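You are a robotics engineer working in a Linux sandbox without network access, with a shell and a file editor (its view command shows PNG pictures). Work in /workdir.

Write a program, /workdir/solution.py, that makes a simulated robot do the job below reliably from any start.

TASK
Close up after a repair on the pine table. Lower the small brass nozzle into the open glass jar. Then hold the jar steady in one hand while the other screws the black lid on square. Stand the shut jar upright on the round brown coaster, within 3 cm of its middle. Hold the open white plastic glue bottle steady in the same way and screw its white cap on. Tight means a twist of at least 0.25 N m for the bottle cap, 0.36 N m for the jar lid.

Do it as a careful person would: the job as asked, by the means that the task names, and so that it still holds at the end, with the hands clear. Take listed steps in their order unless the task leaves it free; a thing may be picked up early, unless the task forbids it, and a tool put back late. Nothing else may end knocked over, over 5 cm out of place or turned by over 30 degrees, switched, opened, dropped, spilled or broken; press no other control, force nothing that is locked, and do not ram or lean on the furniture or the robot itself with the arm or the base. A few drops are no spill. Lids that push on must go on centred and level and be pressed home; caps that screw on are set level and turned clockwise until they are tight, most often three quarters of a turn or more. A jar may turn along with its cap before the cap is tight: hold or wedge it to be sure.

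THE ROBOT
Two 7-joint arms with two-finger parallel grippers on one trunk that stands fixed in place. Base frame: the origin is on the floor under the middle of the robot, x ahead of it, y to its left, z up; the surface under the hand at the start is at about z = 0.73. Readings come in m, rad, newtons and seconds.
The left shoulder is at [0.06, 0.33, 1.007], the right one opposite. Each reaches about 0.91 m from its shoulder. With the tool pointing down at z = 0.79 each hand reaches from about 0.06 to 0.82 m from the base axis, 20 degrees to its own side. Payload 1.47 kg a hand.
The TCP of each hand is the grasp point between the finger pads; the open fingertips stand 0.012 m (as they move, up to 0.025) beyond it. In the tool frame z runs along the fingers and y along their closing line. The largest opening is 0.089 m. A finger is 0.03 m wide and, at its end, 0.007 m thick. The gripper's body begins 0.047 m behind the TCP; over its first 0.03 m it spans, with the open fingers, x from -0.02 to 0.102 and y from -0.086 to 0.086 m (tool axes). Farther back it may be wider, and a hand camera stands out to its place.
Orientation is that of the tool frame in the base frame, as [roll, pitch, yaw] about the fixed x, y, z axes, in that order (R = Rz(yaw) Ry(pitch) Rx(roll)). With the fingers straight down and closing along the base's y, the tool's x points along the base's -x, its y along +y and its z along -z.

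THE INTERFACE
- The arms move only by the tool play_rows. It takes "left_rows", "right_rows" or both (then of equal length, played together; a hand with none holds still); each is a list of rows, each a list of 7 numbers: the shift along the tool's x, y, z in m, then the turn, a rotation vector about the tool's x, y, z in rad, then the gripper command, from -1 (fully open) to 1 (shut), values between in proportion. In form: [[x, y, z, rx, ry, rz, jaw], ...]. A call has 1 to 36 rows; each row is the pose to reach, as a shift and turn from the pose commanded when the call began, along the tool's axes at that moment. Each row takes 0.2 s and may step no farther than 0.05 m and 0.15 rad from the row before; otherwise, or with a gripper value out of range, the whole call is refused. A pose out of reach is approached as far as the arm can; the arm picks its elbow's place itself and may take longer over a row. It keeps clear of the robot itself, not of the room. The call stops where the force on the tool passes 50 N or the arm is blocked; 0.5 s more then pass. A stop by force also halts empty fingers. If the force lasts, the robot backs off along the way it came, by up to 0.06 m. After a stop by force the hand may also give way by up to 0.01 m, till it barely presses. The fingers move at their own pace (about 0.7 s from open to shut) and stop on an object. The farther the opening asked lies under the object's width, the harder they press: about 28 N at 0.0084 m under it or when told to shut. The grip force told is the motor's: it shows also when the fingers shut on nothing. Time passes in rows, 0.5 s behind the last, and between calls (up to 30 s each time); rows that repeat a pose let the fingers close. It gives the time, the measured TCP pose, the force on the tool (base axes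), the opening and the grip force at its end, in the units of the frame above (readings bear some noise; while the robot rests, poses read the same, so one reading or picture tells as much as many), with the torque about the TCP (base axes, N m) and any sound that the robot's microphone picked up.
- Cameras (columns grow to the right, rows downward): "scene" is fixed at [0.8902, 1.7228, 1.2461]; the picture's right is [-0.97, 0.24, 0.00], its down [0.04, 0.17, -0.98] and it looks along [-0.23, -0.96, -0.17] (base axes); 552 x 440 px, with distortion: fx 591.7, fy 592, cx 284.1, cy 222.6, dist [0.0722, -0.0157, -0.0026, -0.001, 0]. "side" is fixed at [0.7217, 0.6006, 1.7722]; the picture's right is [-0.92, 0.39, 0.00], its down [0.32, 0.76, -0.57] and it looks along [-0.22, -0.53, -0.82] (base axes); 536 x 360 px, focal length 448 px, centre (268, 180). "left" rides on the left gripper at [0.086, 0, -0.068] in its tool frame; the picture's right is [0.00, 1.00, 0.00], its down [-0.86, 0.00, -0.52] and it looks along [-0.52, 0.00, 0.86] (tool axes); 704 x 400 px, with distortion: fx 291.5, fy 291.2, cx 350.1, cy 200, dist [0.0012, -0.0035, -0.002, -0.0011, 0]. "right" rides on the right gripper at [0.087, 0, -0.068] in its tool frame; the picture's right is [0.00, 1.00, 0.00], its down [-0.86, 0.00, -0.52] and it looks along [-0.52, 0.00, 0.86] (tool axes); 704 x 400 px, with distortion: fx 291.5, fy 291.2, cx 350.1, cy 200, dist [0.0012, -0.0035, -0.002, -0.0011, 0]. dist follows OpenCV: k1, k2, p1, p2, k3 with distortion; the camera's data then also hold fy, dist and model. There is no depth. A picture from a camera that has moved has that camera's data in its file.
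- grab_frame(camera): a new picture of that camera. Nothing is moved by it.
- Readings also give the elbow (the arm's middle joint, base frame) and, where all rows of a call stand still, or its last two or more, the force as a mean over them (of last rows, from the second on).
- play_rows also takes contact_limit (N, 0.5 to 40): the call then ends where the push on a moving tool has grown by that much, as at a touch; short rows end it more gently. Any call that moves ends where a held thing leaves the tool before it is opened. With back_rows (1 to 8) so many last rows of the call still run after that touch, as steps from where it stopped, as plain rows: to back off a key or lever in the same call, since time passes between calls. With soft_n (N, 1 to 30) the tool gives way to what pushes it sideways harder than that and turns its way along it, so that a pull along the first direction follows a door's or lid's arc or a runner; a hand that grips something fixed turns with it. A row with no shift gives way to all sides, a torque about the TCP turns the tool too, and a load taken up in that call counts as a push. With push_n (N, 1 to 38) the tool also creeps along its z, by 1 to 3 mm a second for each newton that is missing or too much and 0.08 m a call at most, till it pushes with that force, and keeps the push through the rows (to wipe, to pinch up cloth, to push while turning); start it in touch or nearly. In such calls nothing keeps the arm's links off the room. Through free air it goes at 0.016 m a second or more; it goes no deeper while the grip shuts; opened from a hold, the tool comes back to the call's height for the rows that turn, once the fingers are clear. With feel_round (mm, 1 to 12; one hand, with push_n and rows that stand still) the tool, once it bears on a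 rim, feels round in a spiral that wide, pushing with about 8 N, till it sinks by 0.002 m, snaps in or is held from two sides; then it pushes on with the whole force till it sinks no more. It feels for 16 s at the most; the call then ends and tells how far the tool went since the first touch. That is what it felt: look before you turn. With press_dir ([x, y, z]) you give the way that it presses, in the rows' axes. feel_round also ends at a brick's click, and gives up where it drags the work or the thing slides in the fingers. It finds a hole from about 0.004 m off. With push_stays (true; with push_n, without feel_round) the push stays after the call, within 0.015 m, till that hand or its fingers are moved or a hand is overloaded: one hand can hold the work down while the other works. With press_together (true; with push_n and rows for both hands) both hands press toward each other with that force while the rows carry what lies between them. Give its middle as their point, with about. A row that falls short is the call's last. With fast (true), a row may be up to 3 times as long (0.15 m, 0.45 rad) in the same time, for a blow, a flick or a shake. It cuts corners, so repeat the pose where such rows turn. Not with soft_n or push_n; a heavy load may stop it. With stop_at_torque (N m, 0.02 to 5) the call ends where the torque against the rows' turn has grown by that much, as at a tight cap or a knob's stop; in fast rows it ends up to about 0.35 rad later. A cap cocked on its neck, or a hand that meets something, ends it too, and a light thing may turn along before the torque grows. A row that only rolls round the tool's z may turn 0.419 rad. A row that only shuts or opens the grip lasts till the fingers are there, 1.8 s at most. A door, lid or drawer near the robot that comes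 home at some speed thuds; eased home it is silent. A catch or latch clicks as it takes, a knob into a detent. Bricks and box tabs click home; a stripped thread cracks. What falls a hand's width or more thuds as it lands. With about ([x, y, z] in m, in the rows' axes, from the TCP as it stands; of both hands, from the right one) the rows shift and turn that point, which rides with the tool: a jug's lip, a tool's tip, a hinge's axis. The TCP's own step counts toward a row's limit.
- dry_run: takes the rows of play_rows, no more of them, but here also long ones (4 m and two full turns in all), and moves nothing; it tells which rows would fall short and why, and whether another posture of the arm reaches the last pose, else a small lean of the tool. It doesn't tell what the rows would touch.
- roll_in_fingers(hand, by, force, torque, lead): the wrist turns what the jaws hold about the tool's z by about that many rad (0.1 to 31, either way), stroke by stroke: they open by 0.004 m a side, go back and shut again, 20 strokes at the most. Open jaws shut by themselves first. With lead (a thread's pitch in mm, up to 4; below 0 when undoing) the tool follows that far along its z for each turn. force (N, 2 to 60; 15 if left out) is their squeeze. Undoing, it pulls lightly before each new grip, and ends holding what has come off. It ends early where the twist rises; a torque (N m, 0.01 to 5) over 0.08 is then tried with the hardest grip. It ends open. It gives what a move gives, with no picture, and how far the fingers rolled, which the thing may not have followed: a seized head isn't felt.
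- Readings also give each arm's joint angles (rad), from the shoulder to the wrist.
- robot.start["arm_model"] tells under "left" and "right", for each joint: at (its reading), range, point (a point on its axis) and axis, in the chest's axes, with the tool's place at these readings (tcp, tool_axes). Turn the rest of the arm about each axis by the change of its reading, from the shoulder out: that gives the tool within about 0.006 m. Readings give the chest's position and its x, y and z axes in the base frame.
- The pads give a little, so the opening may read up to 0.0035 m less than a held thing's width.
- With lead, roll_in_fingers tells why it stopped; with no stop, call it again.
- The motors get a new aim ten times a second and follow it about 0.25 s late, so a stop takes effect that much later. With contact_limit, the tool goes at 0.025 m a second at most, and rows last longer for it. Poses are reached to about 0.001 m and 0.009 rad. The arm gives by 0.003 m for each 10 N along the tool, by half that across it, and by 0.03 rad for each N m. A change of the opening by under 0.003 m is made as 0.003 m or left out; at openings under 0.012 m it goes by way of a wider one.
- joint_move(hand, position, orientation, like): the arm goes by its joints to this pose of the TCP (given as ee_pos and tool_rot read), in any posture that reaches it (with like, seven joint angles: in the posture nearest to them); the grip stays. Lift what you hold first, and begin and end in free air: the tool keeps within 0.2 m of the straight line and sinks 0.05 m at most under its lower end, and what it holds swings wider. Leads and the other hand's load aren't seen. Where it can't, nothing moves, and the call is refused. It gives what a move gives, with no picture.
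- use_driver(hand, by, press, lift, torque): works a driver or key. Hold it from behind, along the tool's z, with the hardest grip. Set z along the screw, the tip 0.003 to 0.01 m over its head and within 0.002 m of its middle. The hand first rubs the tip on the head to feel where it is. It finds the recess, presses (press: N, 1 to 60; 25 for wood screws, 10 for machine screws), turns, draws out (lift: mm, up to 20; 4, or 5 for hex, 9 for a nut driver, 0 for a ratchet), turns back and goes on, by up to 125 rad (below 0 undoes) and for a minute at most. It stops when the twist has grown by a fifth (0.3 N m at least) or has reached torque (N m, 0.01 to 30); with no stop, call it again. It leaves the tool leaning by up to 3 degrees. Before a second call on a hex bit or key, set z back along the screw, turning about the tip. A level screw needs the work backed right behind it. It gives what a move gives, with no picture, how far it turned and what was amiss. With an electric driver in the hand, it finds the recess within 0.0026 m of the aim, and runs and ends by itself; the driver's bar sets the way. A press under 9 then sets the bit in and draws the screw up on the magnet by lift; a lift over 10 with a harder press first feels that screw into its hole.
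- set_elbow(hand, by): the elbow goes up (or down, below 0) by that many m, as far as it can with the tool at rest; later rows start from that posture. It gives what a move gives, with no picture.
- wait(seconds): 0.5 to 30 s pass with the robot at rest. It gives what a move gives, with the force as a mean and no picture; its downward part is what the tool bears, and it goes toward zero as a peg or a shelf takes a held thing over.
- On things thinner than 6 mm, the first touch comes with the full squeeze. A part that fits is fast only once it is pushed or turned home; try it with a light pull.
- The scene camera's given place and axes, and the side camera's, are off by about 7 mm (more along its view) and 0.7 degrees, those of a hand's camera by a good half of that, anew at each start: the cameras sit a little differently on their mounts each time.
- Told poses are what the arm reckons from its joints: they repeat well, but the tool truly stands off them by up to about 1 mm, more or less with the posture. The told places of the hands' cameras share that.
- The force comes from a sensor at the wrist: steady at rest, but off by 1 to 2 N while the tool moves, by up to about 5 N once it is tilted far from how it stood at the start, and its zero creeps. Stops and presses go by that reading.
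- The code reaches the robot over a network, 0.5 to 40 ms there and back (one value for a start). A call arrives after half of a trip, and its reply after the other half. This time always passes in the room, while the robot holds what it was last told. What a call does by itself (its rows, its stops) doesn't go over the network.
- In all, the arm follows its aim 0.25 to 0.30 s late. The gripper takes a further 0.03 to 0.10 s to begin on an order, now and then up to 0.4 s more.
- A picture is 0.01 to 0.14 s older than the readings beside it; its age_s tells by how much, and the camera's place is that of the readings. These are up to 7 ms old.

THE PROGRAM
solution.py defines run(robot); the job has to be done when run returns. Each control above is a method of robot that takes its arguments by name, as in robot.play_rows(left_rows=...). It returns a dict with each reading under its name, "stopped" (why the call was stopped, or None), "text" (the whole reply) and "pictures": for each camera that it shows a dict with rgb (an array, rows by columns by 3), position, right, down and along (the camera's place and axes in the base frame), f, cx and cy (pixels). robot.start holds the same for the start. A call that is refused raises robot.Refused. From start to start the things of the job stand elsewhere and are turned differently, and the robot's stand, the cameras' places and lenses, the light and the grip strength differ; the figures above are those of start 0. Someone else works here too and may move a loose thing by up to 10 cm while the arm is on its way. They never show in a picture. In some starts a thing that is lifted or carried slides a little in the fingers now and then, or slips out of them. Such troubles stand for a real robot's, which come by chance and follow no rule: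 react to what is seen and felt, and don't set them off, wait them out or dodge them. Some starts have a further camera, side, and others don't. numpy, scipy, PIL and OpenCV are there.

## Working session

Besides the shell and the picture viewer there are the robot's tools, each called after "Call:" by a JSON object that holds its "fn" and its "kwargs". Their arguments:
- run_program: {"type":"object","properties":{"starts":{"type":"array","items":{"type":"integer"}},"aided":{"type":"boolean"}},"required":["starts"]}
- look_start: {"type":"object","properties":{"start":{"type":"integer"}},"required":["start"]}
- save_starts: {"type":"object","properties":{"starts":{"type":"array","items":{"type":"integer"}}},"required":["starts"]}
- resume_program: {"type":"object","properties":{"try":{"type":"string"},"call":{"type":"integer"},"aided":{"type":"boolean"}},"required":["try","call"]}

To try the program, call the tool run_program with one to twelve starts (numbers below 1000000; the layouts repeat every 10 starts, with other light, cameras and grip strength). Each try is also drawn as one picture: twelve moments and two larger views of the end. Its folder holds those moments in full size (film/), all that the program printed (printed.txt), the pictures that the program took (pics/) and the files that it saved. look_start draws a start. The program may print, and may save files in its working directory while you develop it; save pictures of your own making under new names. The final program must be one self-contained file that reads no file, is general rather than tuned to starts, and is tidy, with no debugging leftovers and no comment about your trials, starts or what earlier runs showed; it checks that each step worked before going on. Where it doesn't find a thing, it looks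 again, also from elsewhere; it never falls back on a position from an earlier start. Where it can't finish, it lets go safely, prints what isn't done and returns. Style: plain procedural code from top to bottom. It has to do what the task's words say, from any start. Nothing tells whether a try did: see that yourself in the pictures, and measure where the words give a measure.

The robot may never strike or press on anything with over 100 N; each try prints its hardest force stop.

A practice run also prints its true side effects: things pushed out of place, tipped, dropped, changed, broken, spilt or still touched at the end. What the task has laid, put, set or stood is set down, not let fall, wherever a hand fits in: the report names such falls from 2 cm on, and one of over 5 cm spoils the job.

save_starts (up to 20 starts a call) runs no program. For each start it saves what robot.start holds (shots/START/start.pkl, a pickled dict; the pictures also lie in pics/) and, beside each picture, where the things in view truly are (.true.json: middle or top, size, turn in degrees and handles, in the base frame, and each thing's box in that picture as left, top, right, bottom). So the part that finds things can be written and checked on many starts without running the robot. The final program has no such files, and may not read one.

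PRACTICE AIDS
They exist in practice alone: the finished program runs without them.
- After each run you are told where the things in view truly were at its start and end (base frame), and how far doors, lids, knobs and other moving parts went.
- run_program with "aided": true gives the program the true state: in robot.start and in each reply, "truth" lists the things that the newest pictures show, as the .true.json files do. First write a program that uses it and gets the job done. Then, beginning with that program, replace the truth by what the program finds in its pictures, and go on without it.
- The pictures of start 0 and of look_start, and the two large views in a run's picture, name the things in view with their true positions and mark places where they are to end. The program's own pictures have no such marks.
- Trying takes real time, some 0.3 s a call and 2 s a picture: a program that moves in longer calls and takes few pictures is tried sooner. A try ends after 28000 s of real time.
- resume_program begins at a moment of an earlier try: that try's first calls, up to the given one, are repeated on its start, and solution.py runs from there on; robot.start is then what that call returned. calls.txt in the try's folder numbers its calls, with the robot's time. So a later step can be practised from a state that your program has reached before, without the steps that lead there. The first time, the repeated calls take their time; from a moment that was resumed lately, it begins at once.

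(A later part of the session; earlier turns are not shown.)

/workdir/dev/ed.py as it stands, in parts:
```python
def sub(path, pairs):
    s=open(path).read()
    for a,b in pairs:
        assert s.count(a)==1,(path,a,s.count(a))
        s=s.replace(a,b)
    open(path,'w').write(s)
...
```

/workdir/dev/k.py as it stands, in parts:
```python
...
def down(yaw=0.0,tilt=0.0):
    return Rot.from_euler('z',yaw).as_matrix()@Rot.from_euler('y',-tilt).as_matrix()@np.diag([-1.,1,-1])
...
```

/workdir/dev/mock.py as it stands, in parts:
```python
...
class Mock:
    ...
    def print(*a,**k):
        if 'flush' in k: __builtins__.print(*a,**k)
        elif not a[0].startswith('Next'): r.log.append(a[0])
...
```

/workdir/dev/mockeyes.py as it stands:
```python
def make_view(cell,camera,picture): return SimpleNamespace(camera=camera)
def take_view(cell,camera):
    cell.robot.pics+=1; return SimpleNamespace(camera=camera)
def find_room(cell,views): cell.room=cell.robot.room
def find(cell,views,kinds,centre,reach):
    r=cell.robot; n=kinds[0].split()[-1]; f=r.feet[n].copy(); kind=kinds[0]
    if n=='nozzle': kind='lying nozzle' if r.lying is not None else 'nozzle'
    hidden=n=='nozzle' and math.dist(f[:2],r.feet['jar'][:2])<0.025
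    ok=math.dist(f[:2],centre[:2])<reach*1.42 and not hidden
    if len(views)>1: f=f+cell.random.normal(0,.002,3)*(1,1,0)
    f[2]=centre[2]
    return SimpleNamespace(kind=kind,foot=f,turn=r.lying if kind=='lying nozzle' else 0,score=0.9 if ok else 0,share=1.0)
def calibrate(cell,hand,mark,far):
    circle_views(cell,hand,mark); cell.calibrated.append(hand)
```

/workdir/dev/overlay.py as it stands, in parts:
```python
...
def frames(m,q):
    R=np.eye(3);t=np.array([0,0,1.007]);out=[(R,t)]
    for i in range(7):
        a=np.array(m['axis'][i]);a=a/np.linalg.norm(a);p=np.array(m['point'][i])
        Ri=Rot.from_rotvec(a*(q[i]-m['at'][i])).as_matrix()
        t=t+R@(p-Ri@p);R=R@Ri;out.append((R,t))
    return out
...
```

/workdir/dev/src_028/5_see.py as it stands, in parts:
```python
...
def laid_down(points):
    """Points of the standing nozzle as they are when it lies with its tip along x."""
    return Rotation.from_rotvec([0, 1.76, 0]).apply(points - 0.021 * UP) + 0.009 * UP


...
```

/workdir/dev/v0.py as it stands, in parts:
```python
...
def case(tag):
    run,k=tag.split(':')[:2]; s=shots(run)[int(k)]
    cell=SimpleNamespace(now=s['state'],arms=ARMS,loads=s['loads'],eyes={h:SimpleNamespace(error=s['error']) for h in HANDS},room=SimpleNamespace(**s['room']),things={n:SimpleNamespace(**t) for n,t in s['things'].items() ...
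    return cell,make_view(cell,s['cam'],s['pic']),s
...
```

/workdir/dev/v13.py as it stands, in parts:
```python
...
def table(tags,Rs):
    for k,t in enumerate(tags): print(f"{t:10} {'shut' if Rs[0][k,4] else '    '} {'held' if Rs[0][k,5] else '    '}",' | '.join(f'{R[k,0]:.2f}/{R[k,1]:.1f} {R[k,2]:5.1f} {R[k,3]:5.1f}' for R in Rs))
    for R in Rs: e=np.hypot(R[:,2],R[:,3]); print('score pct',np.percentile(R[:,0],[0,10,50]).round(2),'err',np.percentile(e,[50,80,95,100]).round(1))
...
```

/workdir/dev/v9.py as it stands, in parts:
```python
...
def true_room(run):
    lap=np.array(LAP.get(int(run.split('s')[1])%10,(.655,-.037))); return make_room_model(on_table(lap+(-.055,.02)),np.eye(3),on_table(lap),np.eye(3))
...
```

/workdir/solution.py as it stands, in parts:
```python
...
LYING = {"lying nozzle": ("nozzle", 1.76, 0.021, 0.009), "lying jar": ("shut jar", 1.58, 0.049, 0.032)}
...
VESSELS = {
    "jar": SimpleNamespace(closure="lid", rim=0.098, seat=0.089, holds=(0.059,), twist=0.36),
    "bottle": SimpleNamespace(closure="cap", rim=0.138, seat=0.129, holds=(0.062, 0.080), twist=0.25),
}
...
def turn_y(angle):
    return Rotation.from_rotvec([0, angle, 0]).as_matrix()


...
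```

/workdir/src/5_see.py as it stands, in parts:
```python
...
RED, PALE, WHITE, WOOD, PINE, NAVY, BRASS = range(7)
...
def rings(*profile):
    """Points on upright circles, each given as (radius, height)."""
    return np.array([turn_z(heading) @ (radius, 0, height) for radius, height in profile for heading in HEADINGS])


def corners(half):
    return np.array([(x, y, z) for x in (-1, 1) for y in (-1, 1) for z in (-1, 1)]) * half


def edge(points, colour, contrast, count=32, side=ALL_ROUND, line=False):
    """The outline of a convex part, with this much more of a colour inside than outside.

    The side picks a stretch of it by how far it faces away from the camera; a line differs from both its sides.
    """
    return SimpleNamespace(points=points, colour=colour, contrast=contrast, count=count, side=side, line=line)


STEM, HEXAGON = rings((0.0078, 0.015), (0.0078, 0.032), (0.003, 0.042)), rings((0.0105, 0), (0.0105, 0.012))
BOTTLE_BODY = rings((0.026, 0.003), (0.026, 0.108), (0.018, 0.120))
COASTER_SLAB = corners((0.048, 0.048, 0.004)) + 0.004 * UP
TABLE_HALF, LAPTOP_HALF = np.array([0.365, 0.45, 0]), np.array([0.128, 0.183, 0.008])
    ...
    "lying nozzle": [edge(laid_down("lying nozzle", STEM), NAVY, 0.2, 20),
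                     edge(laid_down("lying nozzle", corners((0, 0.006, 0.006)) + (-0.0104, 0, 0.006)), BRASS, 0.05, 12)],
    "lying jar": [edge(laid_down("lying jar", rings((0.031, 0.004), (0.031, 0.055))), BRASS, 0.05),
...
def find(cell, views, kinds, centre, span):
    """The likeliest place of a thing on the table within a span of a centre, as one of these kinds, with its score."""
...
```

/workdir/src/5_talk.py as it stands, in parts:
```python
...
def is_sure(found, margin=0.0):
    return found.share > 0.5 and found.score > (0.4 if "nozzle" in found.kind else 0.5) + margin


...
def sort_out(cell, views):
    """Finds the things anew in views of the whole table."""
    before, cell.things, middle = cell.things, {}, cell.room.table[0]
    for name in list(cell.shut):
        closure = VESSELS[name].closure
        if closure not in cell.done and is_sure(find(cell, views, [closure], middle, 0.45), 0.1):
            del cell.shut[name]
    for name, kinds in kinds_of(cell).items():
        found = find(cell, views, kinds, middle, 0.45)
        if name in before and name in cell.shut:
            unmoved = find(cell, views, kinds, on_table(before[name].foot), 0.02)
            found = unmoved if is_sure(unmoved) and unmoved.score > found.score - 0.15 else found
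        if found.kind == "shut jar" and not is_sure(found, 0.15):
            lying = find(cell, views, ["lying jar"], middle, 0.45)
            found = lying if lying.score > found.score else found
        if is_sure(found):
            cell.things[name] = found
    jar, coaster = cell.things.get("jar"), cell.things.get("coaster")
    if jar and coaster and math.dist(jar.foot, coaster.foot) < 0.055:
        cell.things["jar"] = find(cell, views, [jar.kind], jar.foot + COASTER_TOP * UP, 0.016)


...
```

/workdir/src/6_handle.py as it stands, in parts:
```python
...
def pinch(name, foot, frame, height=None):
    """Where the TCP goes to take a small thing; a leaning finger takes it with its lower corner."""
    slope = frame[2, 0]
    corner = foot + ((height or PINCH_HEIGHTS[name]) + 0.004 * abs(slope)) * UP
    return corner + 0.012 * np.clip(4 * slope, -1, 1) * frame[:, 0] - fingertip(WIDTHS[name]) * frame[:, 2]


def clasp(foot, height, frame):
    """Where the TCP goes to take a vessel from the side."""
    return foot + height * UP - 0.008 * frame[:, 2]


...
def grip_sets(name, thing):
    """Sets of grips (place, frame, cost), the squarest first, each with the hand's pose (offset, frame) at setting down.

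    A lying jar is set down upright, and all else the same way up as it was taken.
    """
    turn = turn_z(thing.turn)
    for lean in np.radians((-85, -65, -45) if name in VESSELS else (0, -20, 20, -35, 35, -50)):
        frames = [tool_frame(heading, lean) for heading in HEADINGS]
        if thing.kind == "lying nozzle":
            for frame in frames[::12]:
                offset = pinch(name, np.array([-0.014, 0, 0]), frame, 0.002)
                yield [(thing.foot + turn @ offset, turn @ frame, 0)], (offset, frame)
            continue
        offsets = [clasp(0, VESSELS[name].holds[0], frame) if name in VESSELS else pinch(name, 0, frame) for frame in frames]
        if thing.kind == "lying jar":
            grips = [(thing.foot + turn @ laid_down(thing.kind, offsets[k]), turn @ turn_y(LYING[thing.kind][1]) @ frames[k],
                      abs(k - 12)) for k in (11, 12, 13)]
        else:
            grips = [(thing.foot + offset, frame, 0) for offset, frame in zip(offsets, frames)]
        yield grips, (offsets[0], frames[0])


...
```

Call:
{"fn": "resume_program", "kwargs": {"try": "028_start105", "call": 208, "aided": true}}

```text
start 105: the program ran to its end; ended at 545 s after 121 calls; force stops 0; side effects: none; picture: runs/030_start105/film.png
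truly, at the start (base frame, m): spray nozzle middle [0.381, -0.231, 0.751], turned -125.0 degrees; jar of fittings middle [0.373, -0.065, 0.779], turned 120.0 degrees; coaster middle [0.691, -0.341, 0.734], turned 9.0 degrees; wood glue bottle middle [0.395, 0.233, 0.799], turned 119.0 degrees; laptop slash key middle [0.598, -0.083, 0.747], slid to -0.0 (shut 0.0, open 0.002); laptop stop key middle [0.597, -0.064, 0.747], slid to -0.0 (shut 0.0, open 0.002); laptop comma key middle [0.597, -0.045, 0.747], slid to -0.0 (shut 0.0, open 0.002); laptop enter key middle [0.617, -0.109, 0.747], slid to -0.0 (shut 0.0, open 0.002); jar lid middle [0.29, 0.149, 0.737], turned -90.0 degrees; laptop semicolon key middle [0.617, -0.078, 0.747], slid to -0.0 (shut 0.0, open 0.002); laptop m key middle [0.597, -0.026, 0.747], slid to -0.0 (shut 0.0, open 0.002); laptop l key middle [0.616, -0.059, 0.747], slid to -0.0 (shut 0.0, open 0.002); laptop space bar middle [0.577, 0.003, 0.747], slid to -0.0 (shut 0.0, open 0.002); laptop k key middle [0.616, -0.04, 0.747], slid to -0.0 (shut 0.0, open 0.002); laptop n key middle [0.596, -0.007, 0.747], slid to -0.0 (shut 0.0, open 0.002); laptop middle [0.605, -0.037, 0.738], turned -89.0 degrees
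truly, at the end (base frame, m): jar of fittings middle [0.69, -0.341, 0.787], turned -70.0 degrees; coaster middle [0.691, -0.341, 0.734], turned 9.0 degrees; wood glue bottle middle [0.395, 0.233, 0.799], turned 119.0 degrees; bottle cap middle [0.29, 0.349, 0.738], turned -90.0 degrees; jar lid middle [0.69, -0.341, 0.832], turned -175.0 degrees; laptop enter key middle [0.617, -0.109, 0.747], slid to -0.0 (shut 0.0, open 0.002); laptop slash key middle [0.598, -0.083, 0.747], slid to -0.0 (shut 0.0, open 0.002); laptop power button middle [0.678, -0.198, 0.747], slid to -0.0 (shut 0.0, open 0.002); laptop stop key middle [0.597, -0.064, 0.747], slid to -0.0 (shut 0.0, open 0.002); laptop semicolon key middle [0.617, -0.078, 0.747], slid to -0.0 (shut 0.0, open 0.002)
truly, parts that move: laptop slash key slides from 0 (shut) to 2 (open) mm: -0 at the start, -0 to -0 on the way, -0 at the end; laptop stop key slides from 0 (shut) to 2 (open) mm: -0 at the start, -0 to -0 on the way, -0 at the end; laptop comma key slides from 0 (shut) to 2 (open) mm: -0 at the start, -0 to -0 on the way, -0 at the end; laptop enter key slides from 0 (shut) to 2 (open) mm: -0 at the start, -0 to -0 on the way, -0 at the end; laptop semicolon key slides from 0 (shut) to 2 (open) mm: -0 at the start, -0 to -0 on the way, -0 at the end; laptop m key slides from 0 (shut) to 2 (open) mm: -0 at the start, -0 to -0 on the way, -0 at the end; laptop l key slides from 0 (shut) to 2 (open) mm: -0 at the start, -0 to -0 on the way, -0 at the end; laptop space bar slides from 0 (shut) to 2 (open) mm: -0 at the start, -0 to -0 on the way, -0 at the end
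Setback: the jar slipped out of the right hand.
```

```bash
cd /workdir && cat runs/030_start105/log.txt | grep -v "lift_clear" | cut -c1-260 | head -150
```

```text
[330]        jm right move 1.08 off 0.03 dt 2.2 p=[0.3899, -0.376, 0.9624]
[332]        jm right move 0.90 off 0.02 dt 1.8 p=[0.2994, -0.3099, 1.0396]
[335]        jm right move 0.79 off 0.01 dt 1.9 p=[0.3642, -0.007, 0.9367]
[347]        jm left move 0.75 off 0.00 dt 1.6 p=[0.3003, 0.4498, 1.0402]
[350]        jm right move 0.66 off 0.01 dt 2.5 p=[0.3006, -0.3097, 1.0405]
[352]        jm left move 0.93 off 0.04 dt 1.9 p=[0.3339, 0.1833, 1.046]
      TRUE jar [0.376, -0.067, 0.779] -> [0.346, -0.157, 0.762] tilt 91
      TRUE lid [0.376, -0.067, 0.824] -> [0.36, -0.2, 0.762] tilt 91
[354]        jm right move 0.77 off 0.01 dt 2.6 p=[0.5263, -0.0233, 1.2767]
[357]        jm right move 1.09 off 0.07 dt 2.8 p=[0.6344, -0.2856, 1.0483]
[360]        jm right move 0.92 off 0.00 dt 2.7 p=[0.4985, -0.2784, 0.9204]
[362]        jm right move 1.79 off 0.37 dt 2.8 p=[0.4146, -0.2353, 1.0475] from [0.253, 0.183, -0.005, 1.939, -0.262, 1.332, -0.778] to [-0.297, -0.022, 0.351, 1.839, 0.298, 1.78, -2.572] got [0.073, -0.024, -0.016, 1.845, 0.293, 1.773, -2.566]
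[362]  sort_out  ->  cpu 5.9 #2 jar MISSING; bottle [0.3958 0.2327] s0.75/1.3 err [ 0.8 -0.3]; coaster [ 0.6897 -0.3401] s0.82/1.8 err [-1.3  0.9]; cap [0.2898 0.35  ] s0.70/1.0 err [-0.2  1. ]
[372]        jm left move 2.72 off 0.01 dt 9.7 p=[0.5343, 0.2638, 1.0473]
[372]  sort_out  ->  cpu 6.1 #3 jar MISSING; bottle [0.3946 0.2333] s0.84/2.3 err [-0.4  0.3]; coaster [ 0.6897 -0.3401] s0.82/1.8 err [-1.3  0.9]; cap [0.29   0.3502] s0.77/1.6 err [-0.   1.2]
[382]        jm right move 2.64 off 0.06 dt 9.9 p=[0.4162, -0.1437, 1.0152]
[386]        jm right move 2.66 off 0.04 dt 3.7 p=[0.4327, -0.0278, 1.0476]
[386]  sort_out  ->  cpu 7.3 #4 lying jar [ 0.3469 -0.1568] s0.54/3.4 err [0.9 0.2]; bottle [0.3945 0.2334] s0.84/2.4 err [-0.5  0.4]; coaster [ 0.6895 -0.3397] s0.83/2.3 err [-1.5  1.3]; cap [0.29   0.3502] s0.77/1.6 err [-0.   1.2]
[386] survey  ->  cpu 20.3
Next: stand the fallen jar up.
[395]        jm left move 1.01 off 0.02 dt 9.3 p=[0.3001, 0.4499, 1.0397]
[395]  shifting_options jar -> 1 cpu 0.6
[398]        jm right move 1.28 off 0.02 dt 2.7 p=[0.354, -0.1776, 0.9108]
[399]  look_at right jar ->  cpu 0.3 #5 lying jar [ 0.3454 -0.1588] s0.48/1.0 err [-0.6 -1.8]
[405]  touch_down right -> 0.0004 cpu 0.0 p=[0.3495, -0.1682, 0.8203] F=[0.4, 0.2, 0.1] Tz=0.0 o=0.0884 
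[405]  look_at right jar ->  cpu 0.3 #6 lying jar [ 0.3451 -0.1543] s0.48/1.0 err [-0.9  2.7]
[408] reach jar shifting_options ->  cpu 1.3
[412]   touch_down right -> -0.0001 cpu 0.0 p=[0.3479, -0.1641, 0.7698] F=[-0.1, 0.4, -0.2] Tz=0.0 o=0.0884 
[416]   squeeze right jar ->  cpu 0.0 p=[0.3475, -0.1644, 0.7697] F=[0.3, 0.7, 0.0] Tz=0.03 o=0.0636 
[416]  grasp jar ->  cpu 0.0 p=[0.3475, -0.1644, 0.7697] F=[0.3, 0.7, 0.0] Tz=0.03 o=0.0636 
[417] take jar ->  cpu 0.0 p=[0.3487, -0.1648, 0.8203] F=[0.4, 0.0, -2.9] Tz=0.0 o=0.0636 
[418]        jm right move 0.55 off 0.03 dt 1.3 p=[0.3468, -0.1641, 0.827]
[419]        jm right move 0.54 off 0.02 dt 1.4 p=[0.3434, -0.1598, 0.8329]
[421]        jm right move 0.44 off 0.00 dt 1.3 p=[0.3402, -0.1553, 0.8372]
[422]        jm right move 0.18 off 0.01 dt 0.9 p=[0.3369, -0.1531, 0.8403]
[429]  touch_down right -> -0.0034 cpu 0.0 p=[0.3357, -0.1529, 0.7863] F=[-2.9, -1.0, 0.2] Tz=0.45 o=0.0636 stopped in row 9 (right hand): the force on the tool changed by as muc
[430]  let_go right -> 0.0757 cpu 0.0 p=[0.3356, -0.153, 0.7863] F=[-2.9, -1.1, 0.6] Tz=0.47 o=0.0757 
[430] set_down jar ->  cpu 0.0 p=[0.3356, -0.153, 0.7863] F=[-2.9, -1.1, 0.6] Tz=0.47 o=0.0757 
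[432] back_out  ->  cpu 0.0 p=[0.3358, -0.1536, 0.9098] F=[-2.8, -0.7, 0.7] Tz=0.44 o=0.0757 
[438]        jm right move 3.00 off 0.00 dt 4.3 p=[0.3557, -0.2657, 1.0461]
[440]        jm right move 1.02 off 0.01 dt 2.1 p=[0.3804, -0.3803, 1.0399]
[443]        jm left move 2.28 off 0.00 dt 3.4 p=[0.4205, 0.1842, 1.0474]
      TRUE nozzle [0.344, -0.157, 0.742] -> [0.351, -0.175, 0.755] tilt 0
      TRUE jar [0.346, -0.157, 0.762] -> [0.341, -0.16, 0.779] tilt 0
      TRUE lid [0.36, -0.2, 0.762] -> [0.341, -0.16, 0.824] tilt 0
[445]        jm right move 0.91 off 0.01 dt 2.0 p=[0.5821, -0.2651, 0.9965]
[447]        jm right move 0.50 off 0.08 dt 1.3 p=[0.6343, -0.2866, 1.0473]
[449]        jm right move 1.55 off 0.11 dt 2.6 p=[0.4294, -0.1493, 0.9755] from [0.302, -0.035, -0.215, 2.063, -0.086, 0.576, 0.143] to [0.348, -0.033, 0.034, 2.03, 0.133, 1.356, -1.409] got [0.457, -0.035, -0.073, 2.032, 0.129, 1.354, -1.403]
[452]        jm right move 1.16 off 0.16 dt 2.2 p=[0.4148, -0.2355, 1.0479] from [0.457, -0.035, -0.073, 2.032, 0.129, 1.354, -1.403] to [0.463, -0.022, -0.401, 1.84, 0.287, 1.776, -2.56] got [0.305, -0.023, -0.244, 1.84, 0.288, 1.777, -2.564]
[452]  sort_out  ->  cpu 1.5 #9 shut jar [ 0.341  -0.1591] s0.86/2.0 err [-0.   0.9]; bottle [0.3956 0.2346] s0.77/1.3 err [0.6 1.6]; coaster [ 0.6892 -0.3407] s0.78/1.3 err [-1.8  0.3]; cap [0.2901 0.3503] s0.71/1.0 err [0.1 1.3]
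[452] survey  ->  cpu 2.3
Next: stand the jar on the coaster.
[456]        jm left move 1.84 off 0.02 dt 4.5 p=[0.3002, 0.4503, 1.0397]
[456]  shifting_options jar  coaster -> 1 cpu 0.6
[463]        jm right move 5.13 off 0.02 dt 7.0 p=[0.3747, -0.1256, 0.8802]
[464]  look_at right jar ->  cpu 0.1 #10 shut jar [ 0.3423 -0.1594] s0.77/1.0 err [1.3 0.6]
[469]  touch_down right -> 0.0002 cpu 0.0 p=[0.3481, -0.154, 0.8299] F=[-2.3, -1.5, -0.4] Tz=0.1 o=0.0884 
[469]  look_at right jar ->  cpu 0.1 #11 shut jar [ 0.3416 -0.16  ] s0.75/1.0 err [ 0.6 -0. ]
[470] reach jar shifting_options  coaster ->  cpu 0.9
[473]   touch_down right -> -0.0002 cpu 0.0 p=[0.3473, -0.1547, 0.7895] F=[-2.6, -1.4, -0.5] Tz=0.14 o=0.0884 
[475]   squeeze right jar ->  cpu 0.0 p=[0.3471, -0.1546, 0.7895] F=[-2.5, -1.3, -0.2] Tz=0.09 o=0.0656 
[475]  grasp jar ->  cpu 0.0 p=[0.3471, -0.1546, 0.7895] F=[-2.5, -1.3, -0.2] Tz=0.09 o=0.0656 
[476] take jar -> !! cpu 0.0 p=[0.347, -0.1538, 0.8295] F=[-2.6, -0.7, -0.8] Tz=0.14 o=0.0557 stopped in row 2 (right hand): the held thing left the tool; the comma
Setback: the jar slipped out of the right hand.
[477] let_go right -> 0.0675 cpu 0.0 p=[0.347, -0.1539, 0.8294] F=[-2.4, -1.6, -0.8] Tz=0.09 o=0.0675 
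[486]        jm right move 1.89 off 0.01 dt 3.2 p=[0.2832, -0.1972, 1.0341]
[488]        jm right move 0.94 off 0.01 dt 1.8 p=[0.3, -0.3103, 1.0403]
[490]        jm left move 1.01 off 0.03 dt 1.9 p=[0.3339, 0.1835, 1.046]
[492]        jm right move 0.97 off 0.05 dt 2.0 p=[0.6346, -0.2862, 1.0474]
[496]        jm right move 2.58 off 0.06 dt 3.7 p=[0.3403, -0.1914, 1.0461]
[496]  sort_out  ->  cpu 1.5 #14 shut jar [ 0.3403 -0.1614] s0.86/2.0 err [-1.7  0.6]; bottle [0.3966 0.233 ] s0.72/1.2 err [1.6 0. ]; coaster [ 0.6893 -0.342 ] s0.86/2.3 err [-1.7 -1. ]; cap [0.2908 0.3506] s0.68/1.0 err [0.8 1.6]
[496] survey  ->  cpu 2.2
Next: stand the jar on the coaster.
[499]        jm left move 1.01 off 0.01 dt 3.5 p=[0.2999, 0.4504, 1.0403]
[499]  shifting_options jar  coaster -> 1 cpu 0.8
[504]        jm right move 2.47 off 0.02 dt 4.7 p=[0.4186, -0.1595, 1.1304]
[506]        jm right move 1.46 off 0.17 dt 2.2 p=[0.5014, -0.1593, 1.0535] from [-1.03, -0.321, 1.365, 1.593, 0.026, 1.826, 0.047] to [-2.377, -0.483, 2.822, 1.203, -0.228, 1.992, 0.971] got [-2.271, -0.506, 2.656, 1.203, -0.169, 1.986, 0.922]
[509]        jm right move 1.62 off 0.14 dt 2.5 p=[0.3647, -0.1206, 0.8801] from [-2.271, -0.506, 2.656, 1.203, -0.169, 1.986, 0.922] to [-1.948, -1.079, 2.555, 1.28, -0.123, 2.276, 2.538] got [-1.862, -1.134, 2.416, 1.285, -0.068, 2.267, 2.443]
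[510]  look_at right jar ->  cpu 0.1 #15 shut jar [ 0.3425 -0.1614] s0.77/1.0 err [0.5 0.6]
[514]  touch_down right -> -0.0006 cpu 0.0 p=[0.3467, -0.1542, 0.8291] F=[-2.8, -1.3, 0.2] Tz=0.28 o=0.0884 
[514]  look_at right jar ->  cpu 0.1 #16 shut jar [ 0.3415 -0.1616] s0.75/1.0 err [-0.5  0.4]
[518] reach jar shifting_options  coaster ->  cpu 1.5
[521]   touch_down right -> -0.0001 cpu 0.0 p=[0.3467, -0.1546, 0.7896] F=[-2.8, -1.1, 0.1] Tz=0.3 o=0.0884 
[525]   squeeze right jar ->  cpu 0.0 p=[0.3457, -0.1553, 0.7905] F=[-4.6, -1.5, 0.2] Tz=0.31 o=0.0651 
[525]  grasp jar ->  cpu 0.0 p=[0.3457, -0.1553, 0.7905] F=[-4.6, -1.5, 0.2] Tz=0.31 o=0.0651 
[526] take jar ->  cpu 0.0 p=[0.3452, -0.1543, 0.8293] F=[-3.0, -1.5, -3.4] Tz=0.28 o=0.0651 
[527]        jm right move 0.30 off 0.12 dt 1.0 p=[0.398, -0.2144, 0.8344] from [-1.826, -1.126, 2.436, 1.492, -0.019, 2.089, 2.498] to [-1.955, -0.977, 2.578, 1.658, -0.322, 1.881, 2.523] got [-1.855, -1.031, 2.454, 1.667, -0.251, 1.852, 2.443]
[528]        jm right move 0.32 off 0.12 dt 1.2 p=[0.452, -0.2748, 0.8376] from [-1.855, -1.031, 2.454, 1.667, -0.251, 1.852, 2.443] to [-1.991, -0.887, 2.562, 1.841, -0.569, 1.635, 2.504] got [-1.888, -0.944, 2.442, 1.852, -0.492, 1.587, 2.435]
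[529]        jm right move 0.30 off 0.11 dt 1.1 p=[0.5298, -0.2946, 0.8377] from [-1.888, -0.944, 2.442, 1.852, -0.492, 1.587, 2.435] to [-2.058, -0.899, 2.547, 1.835, -0.795, 1.447, 2.476] got [-1.965, -0.951, 2.435, 1.847, -0.714, 1.386, 2.428]
[531]        jm right move 0.31 off 0.11 dt 1.8 p=[0.6062, -0.3141, 0.8375] from [-1.965, -0.951, 2.435, 1.847, -0.714, 1.386, 2.428] to [-2.14, -0.92, 2.514, 1.819, -1.028, 1.234, 2.484] got [-2.053, -0.974, 2.407, 1.829, -0.941, 1.166, 2.447]
[532]        jm right move 0.32 off 0.10 dt 1.0 p=[0.6849, -0.3352, 0.8376] from [-2.053, -0.974, 2.407, 1.829, -0.941, 1.166, 2.447] to [-2.248, -0.971, 2.471, 1.747, -1.262, 1.015, 2.523] got [-2.173, -1.023, 2.37, 1.754, -1.176, 0.946, 2.498]
[536]  touch_down right -> 0.0019 cpu 0.0 p=[0.6855, -0.3347, 0.7996] F=[-3.9, -0.9, 0.2] Tz=0.55 o=0.0649 stopped in row 7 (right hand): the force on the tool changed by as muc
[537]  let_go right -> 0.0763 cpu 0.0 p=[0.6855, -0.3347, 0.7995] F=[-3.4, -0.6, 0.2] Tz=0.5 o=0.0763 
[537] set_down jar ->  cpu 0.0 p=[0.6855, -0.3347, 0.7995] F=[-3.4, -0.6, 0.2] Tz=0.5 o=0.0763 
[539] back_out  ->  cpu 0.0 p=[0.6855, -0.3353, 0.9072] F=[-3.1, -0.6, 0.5] Tz=0.46 o=0.0763 
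[542]        jm right move 0.95 off 0.00 dt 2.3 p=[0.6637, -0.307, 1.1921]
[544]        jm right move 0.96 off 0.01 dt 2.0 p=[0.6796, -0.3043, 1.2846]
[545]        jm right move 0.77 off 0.01 dt 1.6 p=[0.3793, -0.3095, 1.0397]
```

View /workdir/runs/030_start105/film.png

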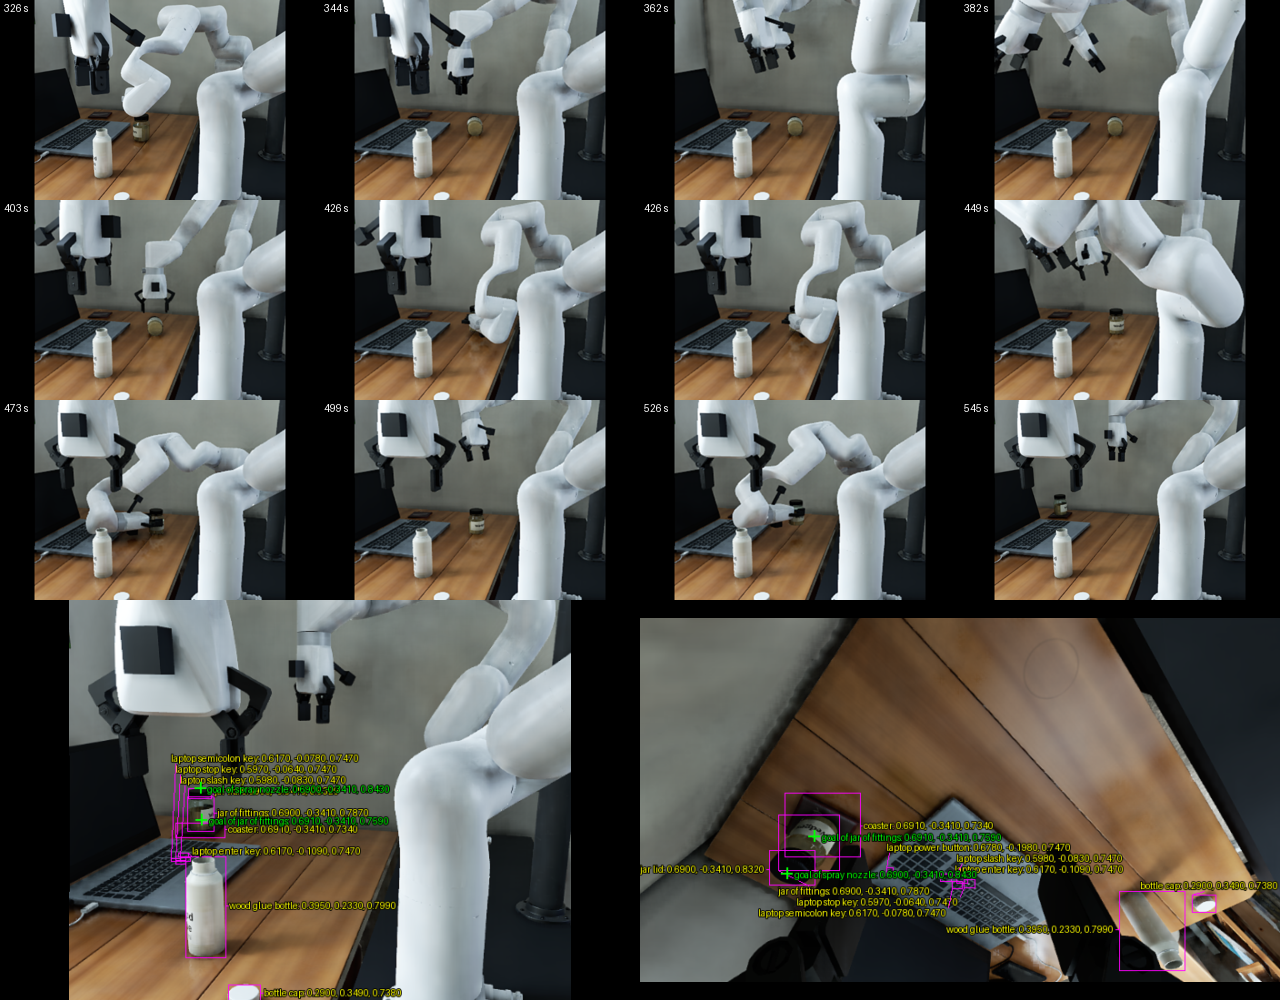

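```bash
cd /workdir && awk 'length>120 {print FILENAME": "FNR": "length}' src/*.py; cat dev/v16.py | head -40; (OMP_NUM_THREADS=1 timeout 400 python dev/mock.py 100 102 > /tmp/m1.txt 2>&1 &) ; OMP_NUM_THREADS=1 timeout 400 python dev/mock.py 0 2 2 2>&1 | tail -15; sleep 5; tail -15 /tmp/m1.txt
```

```text
src/5_see.py: 42: 121
src/6_handle.py: 156: 121
src/6_handle.py: 168: 125
src/6_handle.py: 170: 125
from v9 import *
def colours(R):
    for run in R:
        out=[]
        for k in range(3):
            cell,v,s=case(f'{run}:{k}'); 
            if 'jar' not in s['truth']: continue
            c=on_table(s['truth']['jar']['centre']); 
            def at(p):
                a,b,_=pixels(v,p); return cv2.remap(v.planes[BRASS],np.float32([a]),np.float32([b]),cv2.INTER_LINEAR,borderValue=np.nan)[0]
            f=at(c+rings((0.01,0.054),(0.02,0.054))); w=at(c+rings((0.09,0),(0.12,0)))
            if np.isfinite(f).sum()>20: out.append(f'{v.camera} fill {np.nanmedian(f):.2f} wood {np.nanmedian(w):.2f}/{np.nanpercentile(w,85):.2f}')
        print(run,' | '.join(out),flush=True)
def rival(R):
    for run in R:
        for k in groups(run):
            cs=[case(f'{run}:{k+j}') for j in range(3)]; cell=cs[2][0]; views=[c[1] for c in cs]; T=cs[2][2]['truth']; cell.room=true_room(run); cell.things={}
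            if 'lid' in T and (T['lid']['centre'][2]>0.8 or T['jar']['tilt']>45):
                t=time.time(); a=find(cell,views,['shut jar'],cell.room.table[0],0.45); b=find(cell,views,['lying jar'],cell.room.table[0],0.45)
                print(run,k,'tilt',T['jar']['tilt'],*[f"{f.kind} {f.score:.2f}/{f.share:.1f} e{1000*math.dist(f.foot[:2],T['jar']['centre'][:2]):.0f}" for f in (a,b)],f'{time.time()-t:.0f}s',flush=True)
exec(sys.argv[1])
0 OK  end sim 436s calls 246 pics 42 cpu 37s ['jar: right screws, stroke 1.53, hold heading -90', 'carry jar', 'carry cap', 'bottle: left screws, stroke 2.10, hold heading 15'] [('cap', array([0.428, 0.271])), ('lid', array([0.323, 0.105]))]
1 OK  end sim 403s calls 232 pics 37 cpu 25s ['jar: left screws, stroke 1.34, hold heading 120', 'carry jar', 'bottle: left screws, stroke 2.10, hold heading 15'] [('nozzle', array([ 0.309, -0.188])), ('jar', array([ 0.436, -0.094]))]
2 OK  end sim 391s calls 222 pics 37 cpu 19s ['jar: left screws, stroke 1.91, hold heading 165', 'carry jar', 'bottle: left screws, stroke 2.10, hold heading 105'] [('cap', array([0.407, 0.309])), ('coaster', array([ 0.834, -0.356]))]
100 OK  end sim 394s calls 221 pics 37 cpu 21s ['jar: left screws, stroke 1.72, hold heading 120', 'carry jar', 'bottle: left screws, stroke 2.10, hold heading 15'] 
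101 OK  end sim 392s calls 215 pics 36 cpu 19s ['jar: left screws, stroke 1.91, hold heading 135', 'carry jar', 'bottle: left screws, stroke 2.10, hold heading 15'] 
102 OK  end sim 394s calls 214 pics 36 cpu 18s ['jar: left screws, stroke 1.91, hold heading 165', 'carry jar', 'bottle: left screws, stroke 2.10, hold heading 120'] 
```

```bash
cd /workdir && sed -n 1,40p dev/v9.py; cat dev/ed.py
```

```text
"""surveys of all logged runs: score and error of each thing, and the best false find"""
from v0 import *
LAP={0:(.705,-.037),3:(.605,-.087),5:(.605,-.037),7:(.705,-.037),9:(.705,-.087)}
def runs(): return [os.path.basename(os.path.dirname(f)).replace('_start','s') for f in sorted(glob.glob('/workdir/runs/*/shots.pkl')) if int(os.path.basename(os.path.dirname(f))[:3])>=13 and os.path.getsize(f)>5e6]
def true_room(run):
    lap=np.array(LAP.get(int(run.split('s')[1])%10,(.655,-.037))); return make_room_model(on_table(lap+(-.055,.02)),np.eye(3),on_table(lap),np.eye(3))
def groups(run,most=4):
    S=shots(run); out=[]; k=0
    while k<len(S)-2:
        if all(S[k+j]['tag']=='survey' for j in range(3)) and [S[k+j]['cam'] for j in range(3)]==['left','right','right']: out.append(k); k+=3
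        else: k+=1
    keep=[];last=None
    for k in out:
        sig=np.array([S[k+2]['truth'][n]['centre'] for n in sorted(S[k+2]['truth'])])
        if last is None or last.shape!=sig.shape or np.abs(last-sig).max()>0.01: keep.append(k)
        last=sig
    return keep
def kinds_from(T):
    K={n:[n] for n in ("lid","jar","bottle","coaster","cap","nozzle")}; K['nozzle'].append('lying nozzle')
    if T['lid']['centre'][2]>0.8: K['jar']=['shut jar']; del K['lid'],K['nozzle']
    if T['cap']['centre'][2]>0.85: K['bottle']=['shut bottle']; del K['cap']
    return K
def survey_check(only=None,which=None):
    for run in which or runs():
        for k in groups(run):
            cs=[case(f'{run}:{k+j}') for j in range(3)]; cell=cs[2][0]; views=[c[1] for c in cs]; T=cs[2][2]['truth']; cell.room=true_room(run); cell.kinds=kinds_from(T); cell.things={}
            line=f'{run}:{k:<3}'; t=time.time()
            for n,kinds in cell.kinds.items():
                if only and n not in only:
                    cell.things[n]=SimpleNamespace(kind=kinds[0],foot=on_table(T[n]['centre']),turn=0); continue
                f=find(cell,views,kinds,cell.room.table[0],0.45); e=math.dist(f.foot[:2],T[n]['centre'][:2])*1000
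                fp=footing; globals()['footing']=0
                import v0; v0.footing=lambda c,p:np.where(np.linalg.norm(p[...,:2]-T[n]['centre'][:2],axis=-1)<(0.11 if n=='coaster' else 0.05),-1,fp(c,p))
                g=find(cell,views,kinds,cell.room.table[0],0.45); v0.footing=fp; globals()['footing']=fp
                line+=f" | {f.kind} {f.score:.2f}/{f.share:.1f} e{e:.0f}{'' if is_sure(f) else ' UNSURE'} (false {g.score:.2f}{'!' if is_sure(g) else ''})"
                if is_sure(f): cell.things[n]=f
            print(line,f'{time.time()-t:.0f}s',flush=True)
if __name__=='__main__': exec(sys.argv[1])
def sub(path, pairs):
    s=open(path).read()
    for a,b in pairs:
        assert s.count(a)==1,(path,a,s.count(a))
        s=s.replace(a,b)
    open(path,'w').write(s)
def block(path,start,end,new):
    s=open(path).read(); i=s.index(start); j=s.index(end,i) if end else len(s)
    open(path,'w').write(s[:i]+new+s[j:])
```

```bash
cd /workdir/dev && cat > v17.py <<'EOF'
from v9 import *
run='030s105'
for n in (3,4,5):
    cs=[case(f'{run}:{j}') for j in range(n)]; cell=cs[-1][0]; views=[c[1] for c in cs]; T=cs[-1][2]['truth']; cell.room=true_room(run); cell.things={}
    a=find(cell,views,['shut jar'],cell.room.table[0],0.45); b=find(cell,views,['lying jar'],cell.room.table[0],0.45)
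    print(n,*[f"{f.kind} {f.score:.2f}/{f.share:.1f} turn {f.turn:.2f} e{1000*math.dist(f.foot[:2],T['jar']['centre'][:2]):.0f}" for f in (a,b)],flush=True)
EOF
OMP_NUM_THREADS=1 timeout 200 python v17.py
```

```text
3 shut jar 0.45/1.0 turn 0.00 e556 lying jar 0.46/2.1 turn 5.01 e1
4 shut jar 0.42/1.1 turn 0.00 e556 lying jar 0.50/2.3 turn 5.01 e2
5 shut jar 0.47/1.2 turn 0.00 e519 lying jar 0.55/3.4 turn 5.04 e1
```

```bash
cd /workdir && python - <<'EOF'
import sys; sys.path.insert(0,'dev')
from ed import sub
sub('src/5_talk.py',[('(0.4 if "nozzle" in found.kind else 0.5)','(0.4 if found.kind in ("nozzle", *LYING) else 0.5)'),
 ('found = lying if lying.score > found.score else found','found = lying if lying.score > found.score - 0.05 else found')])
sub('src/5_see.py',[('''STEM, HEXAGON = rings((0.0078, 0.015), (0.0078, 0.032), (0.003, 0.042)), rings((0.0105, 0), (0.0105, 0.012))
''','''STEM, HEXAGON = rings((0.0078, 0.015), (0.0078, 0.032), (0.003, 0.042)), rings((0.0105, 0), (0.0105, 0.012))
HEXAGON_SIDE = corners((0, 0.006, 0.006)) + (-0.0104, 0, 0.006)
'''),('edge(laid_down("lying nozzle", corners((0, 0.006, 0.006)) + (-0.0104, 0, 0.006)), BRASS, 0.05, 12)','edge(laid_down("lying nozzle", HEXAGON_SIDE), BRASS, 0.05, 12)')])
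sub('src/6_handle.py',[('''"""Sets of grips (place, frame, cost), the squarest first, each with the hand's pose (offset, frame) at setting down.''',
'''"""Sets of grips (place, frame, cost), the squarest first, each with the hand's pose (offset, frame) at the goal.'''),
('''        offsets = [clasp(0, VESSELS[name].holds[0], frame) if name in VESSELS else pinch(name, 0, frame) for frame in frames]
''','''        offsets = [clasp(0, VESSELS[name].holds[0], frame) if name in VESSELS else pinch(name, 0, frame)
                   for frame in frames]
'''),
('''            grips = [(thing.foot + turn @ laid_down(thing.kind, offsets[k]), turn @ turn_y(LYING[thing.kind][1]) @ frames[k],
                      abs(k - 12)) for k in (11, 12, 13)]
''','''            tipped = turn @ turn_y(LYING[thing.kind][1])
            grips = [(thing.foot + turn @ laid_down(thing.kind, offsets[k]), tipped @ frames[k], abs(k - 12))
                     for k in (11, 12, 13)]
''')])
EOF
awk 'length>120 {print FILENAME": "FNR": "length}' src/*.py; ./build.sh && wc solution.py && python -m pyflakes solution.py 2>&1 | head; grep -n "open(\|pickle\|truth\|import " solution.py; (OMP_NUM_THREADS=1 timeout 300 python dev/t6.py 0 3 > /tmp/m1.txt 2>&1 &) ; OMP_NUM_THREADS=1 timeout 300 python dev/mock.py 103 104 2>&1 | tail -3; cat /tmp/m1.txt | tail -5; cp -r src dev/src_031
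```

```text
 1645 10213 82580 solution.py
python3.13: No module named pyflakes
7:import math
8:from types import SimpleNamespace
10:import cv2
11:import numpy as np
12:from scipy.optimize import least_squares
13:from scipy.spatial.transform import Rotation
103 OK  end sim 367s calls 205 pics 36 cpu 13s ['jar: right screws, stroke 1.91, hold heading -120', 'carry jar', 'bottle: right screws, stroke 2.10, hold heading -90'] 
104 OK  end sim 412s calls 234 pics 36 cpu 41s ['jar: right screws, stroke 1.53, hold heading -105', 'carry jar', 'bottle: left screws, stroke 2.10, hold heading 135'] 
0 [ 0.409 -0.009] turn 251 1s ('right', 'lean 6 cost 5.7 route 4 to [0.42 0.  ]')
1 [ 0.296 -0.04 ] turn 196 1s ('right', 'lean 6 cost 5.1 route 3 to [0.42 0.  ]')
2 [0.346 0.008] turn 80 1s ('right', 'lean 6 cost 5.7 route 7 to [0.38 0.04]')
3 [ 0.334 -0.166] turn 202 1s ('right', 'lean 16 cost 6.9 route 3 to [ 0.3  -0.12]')
```

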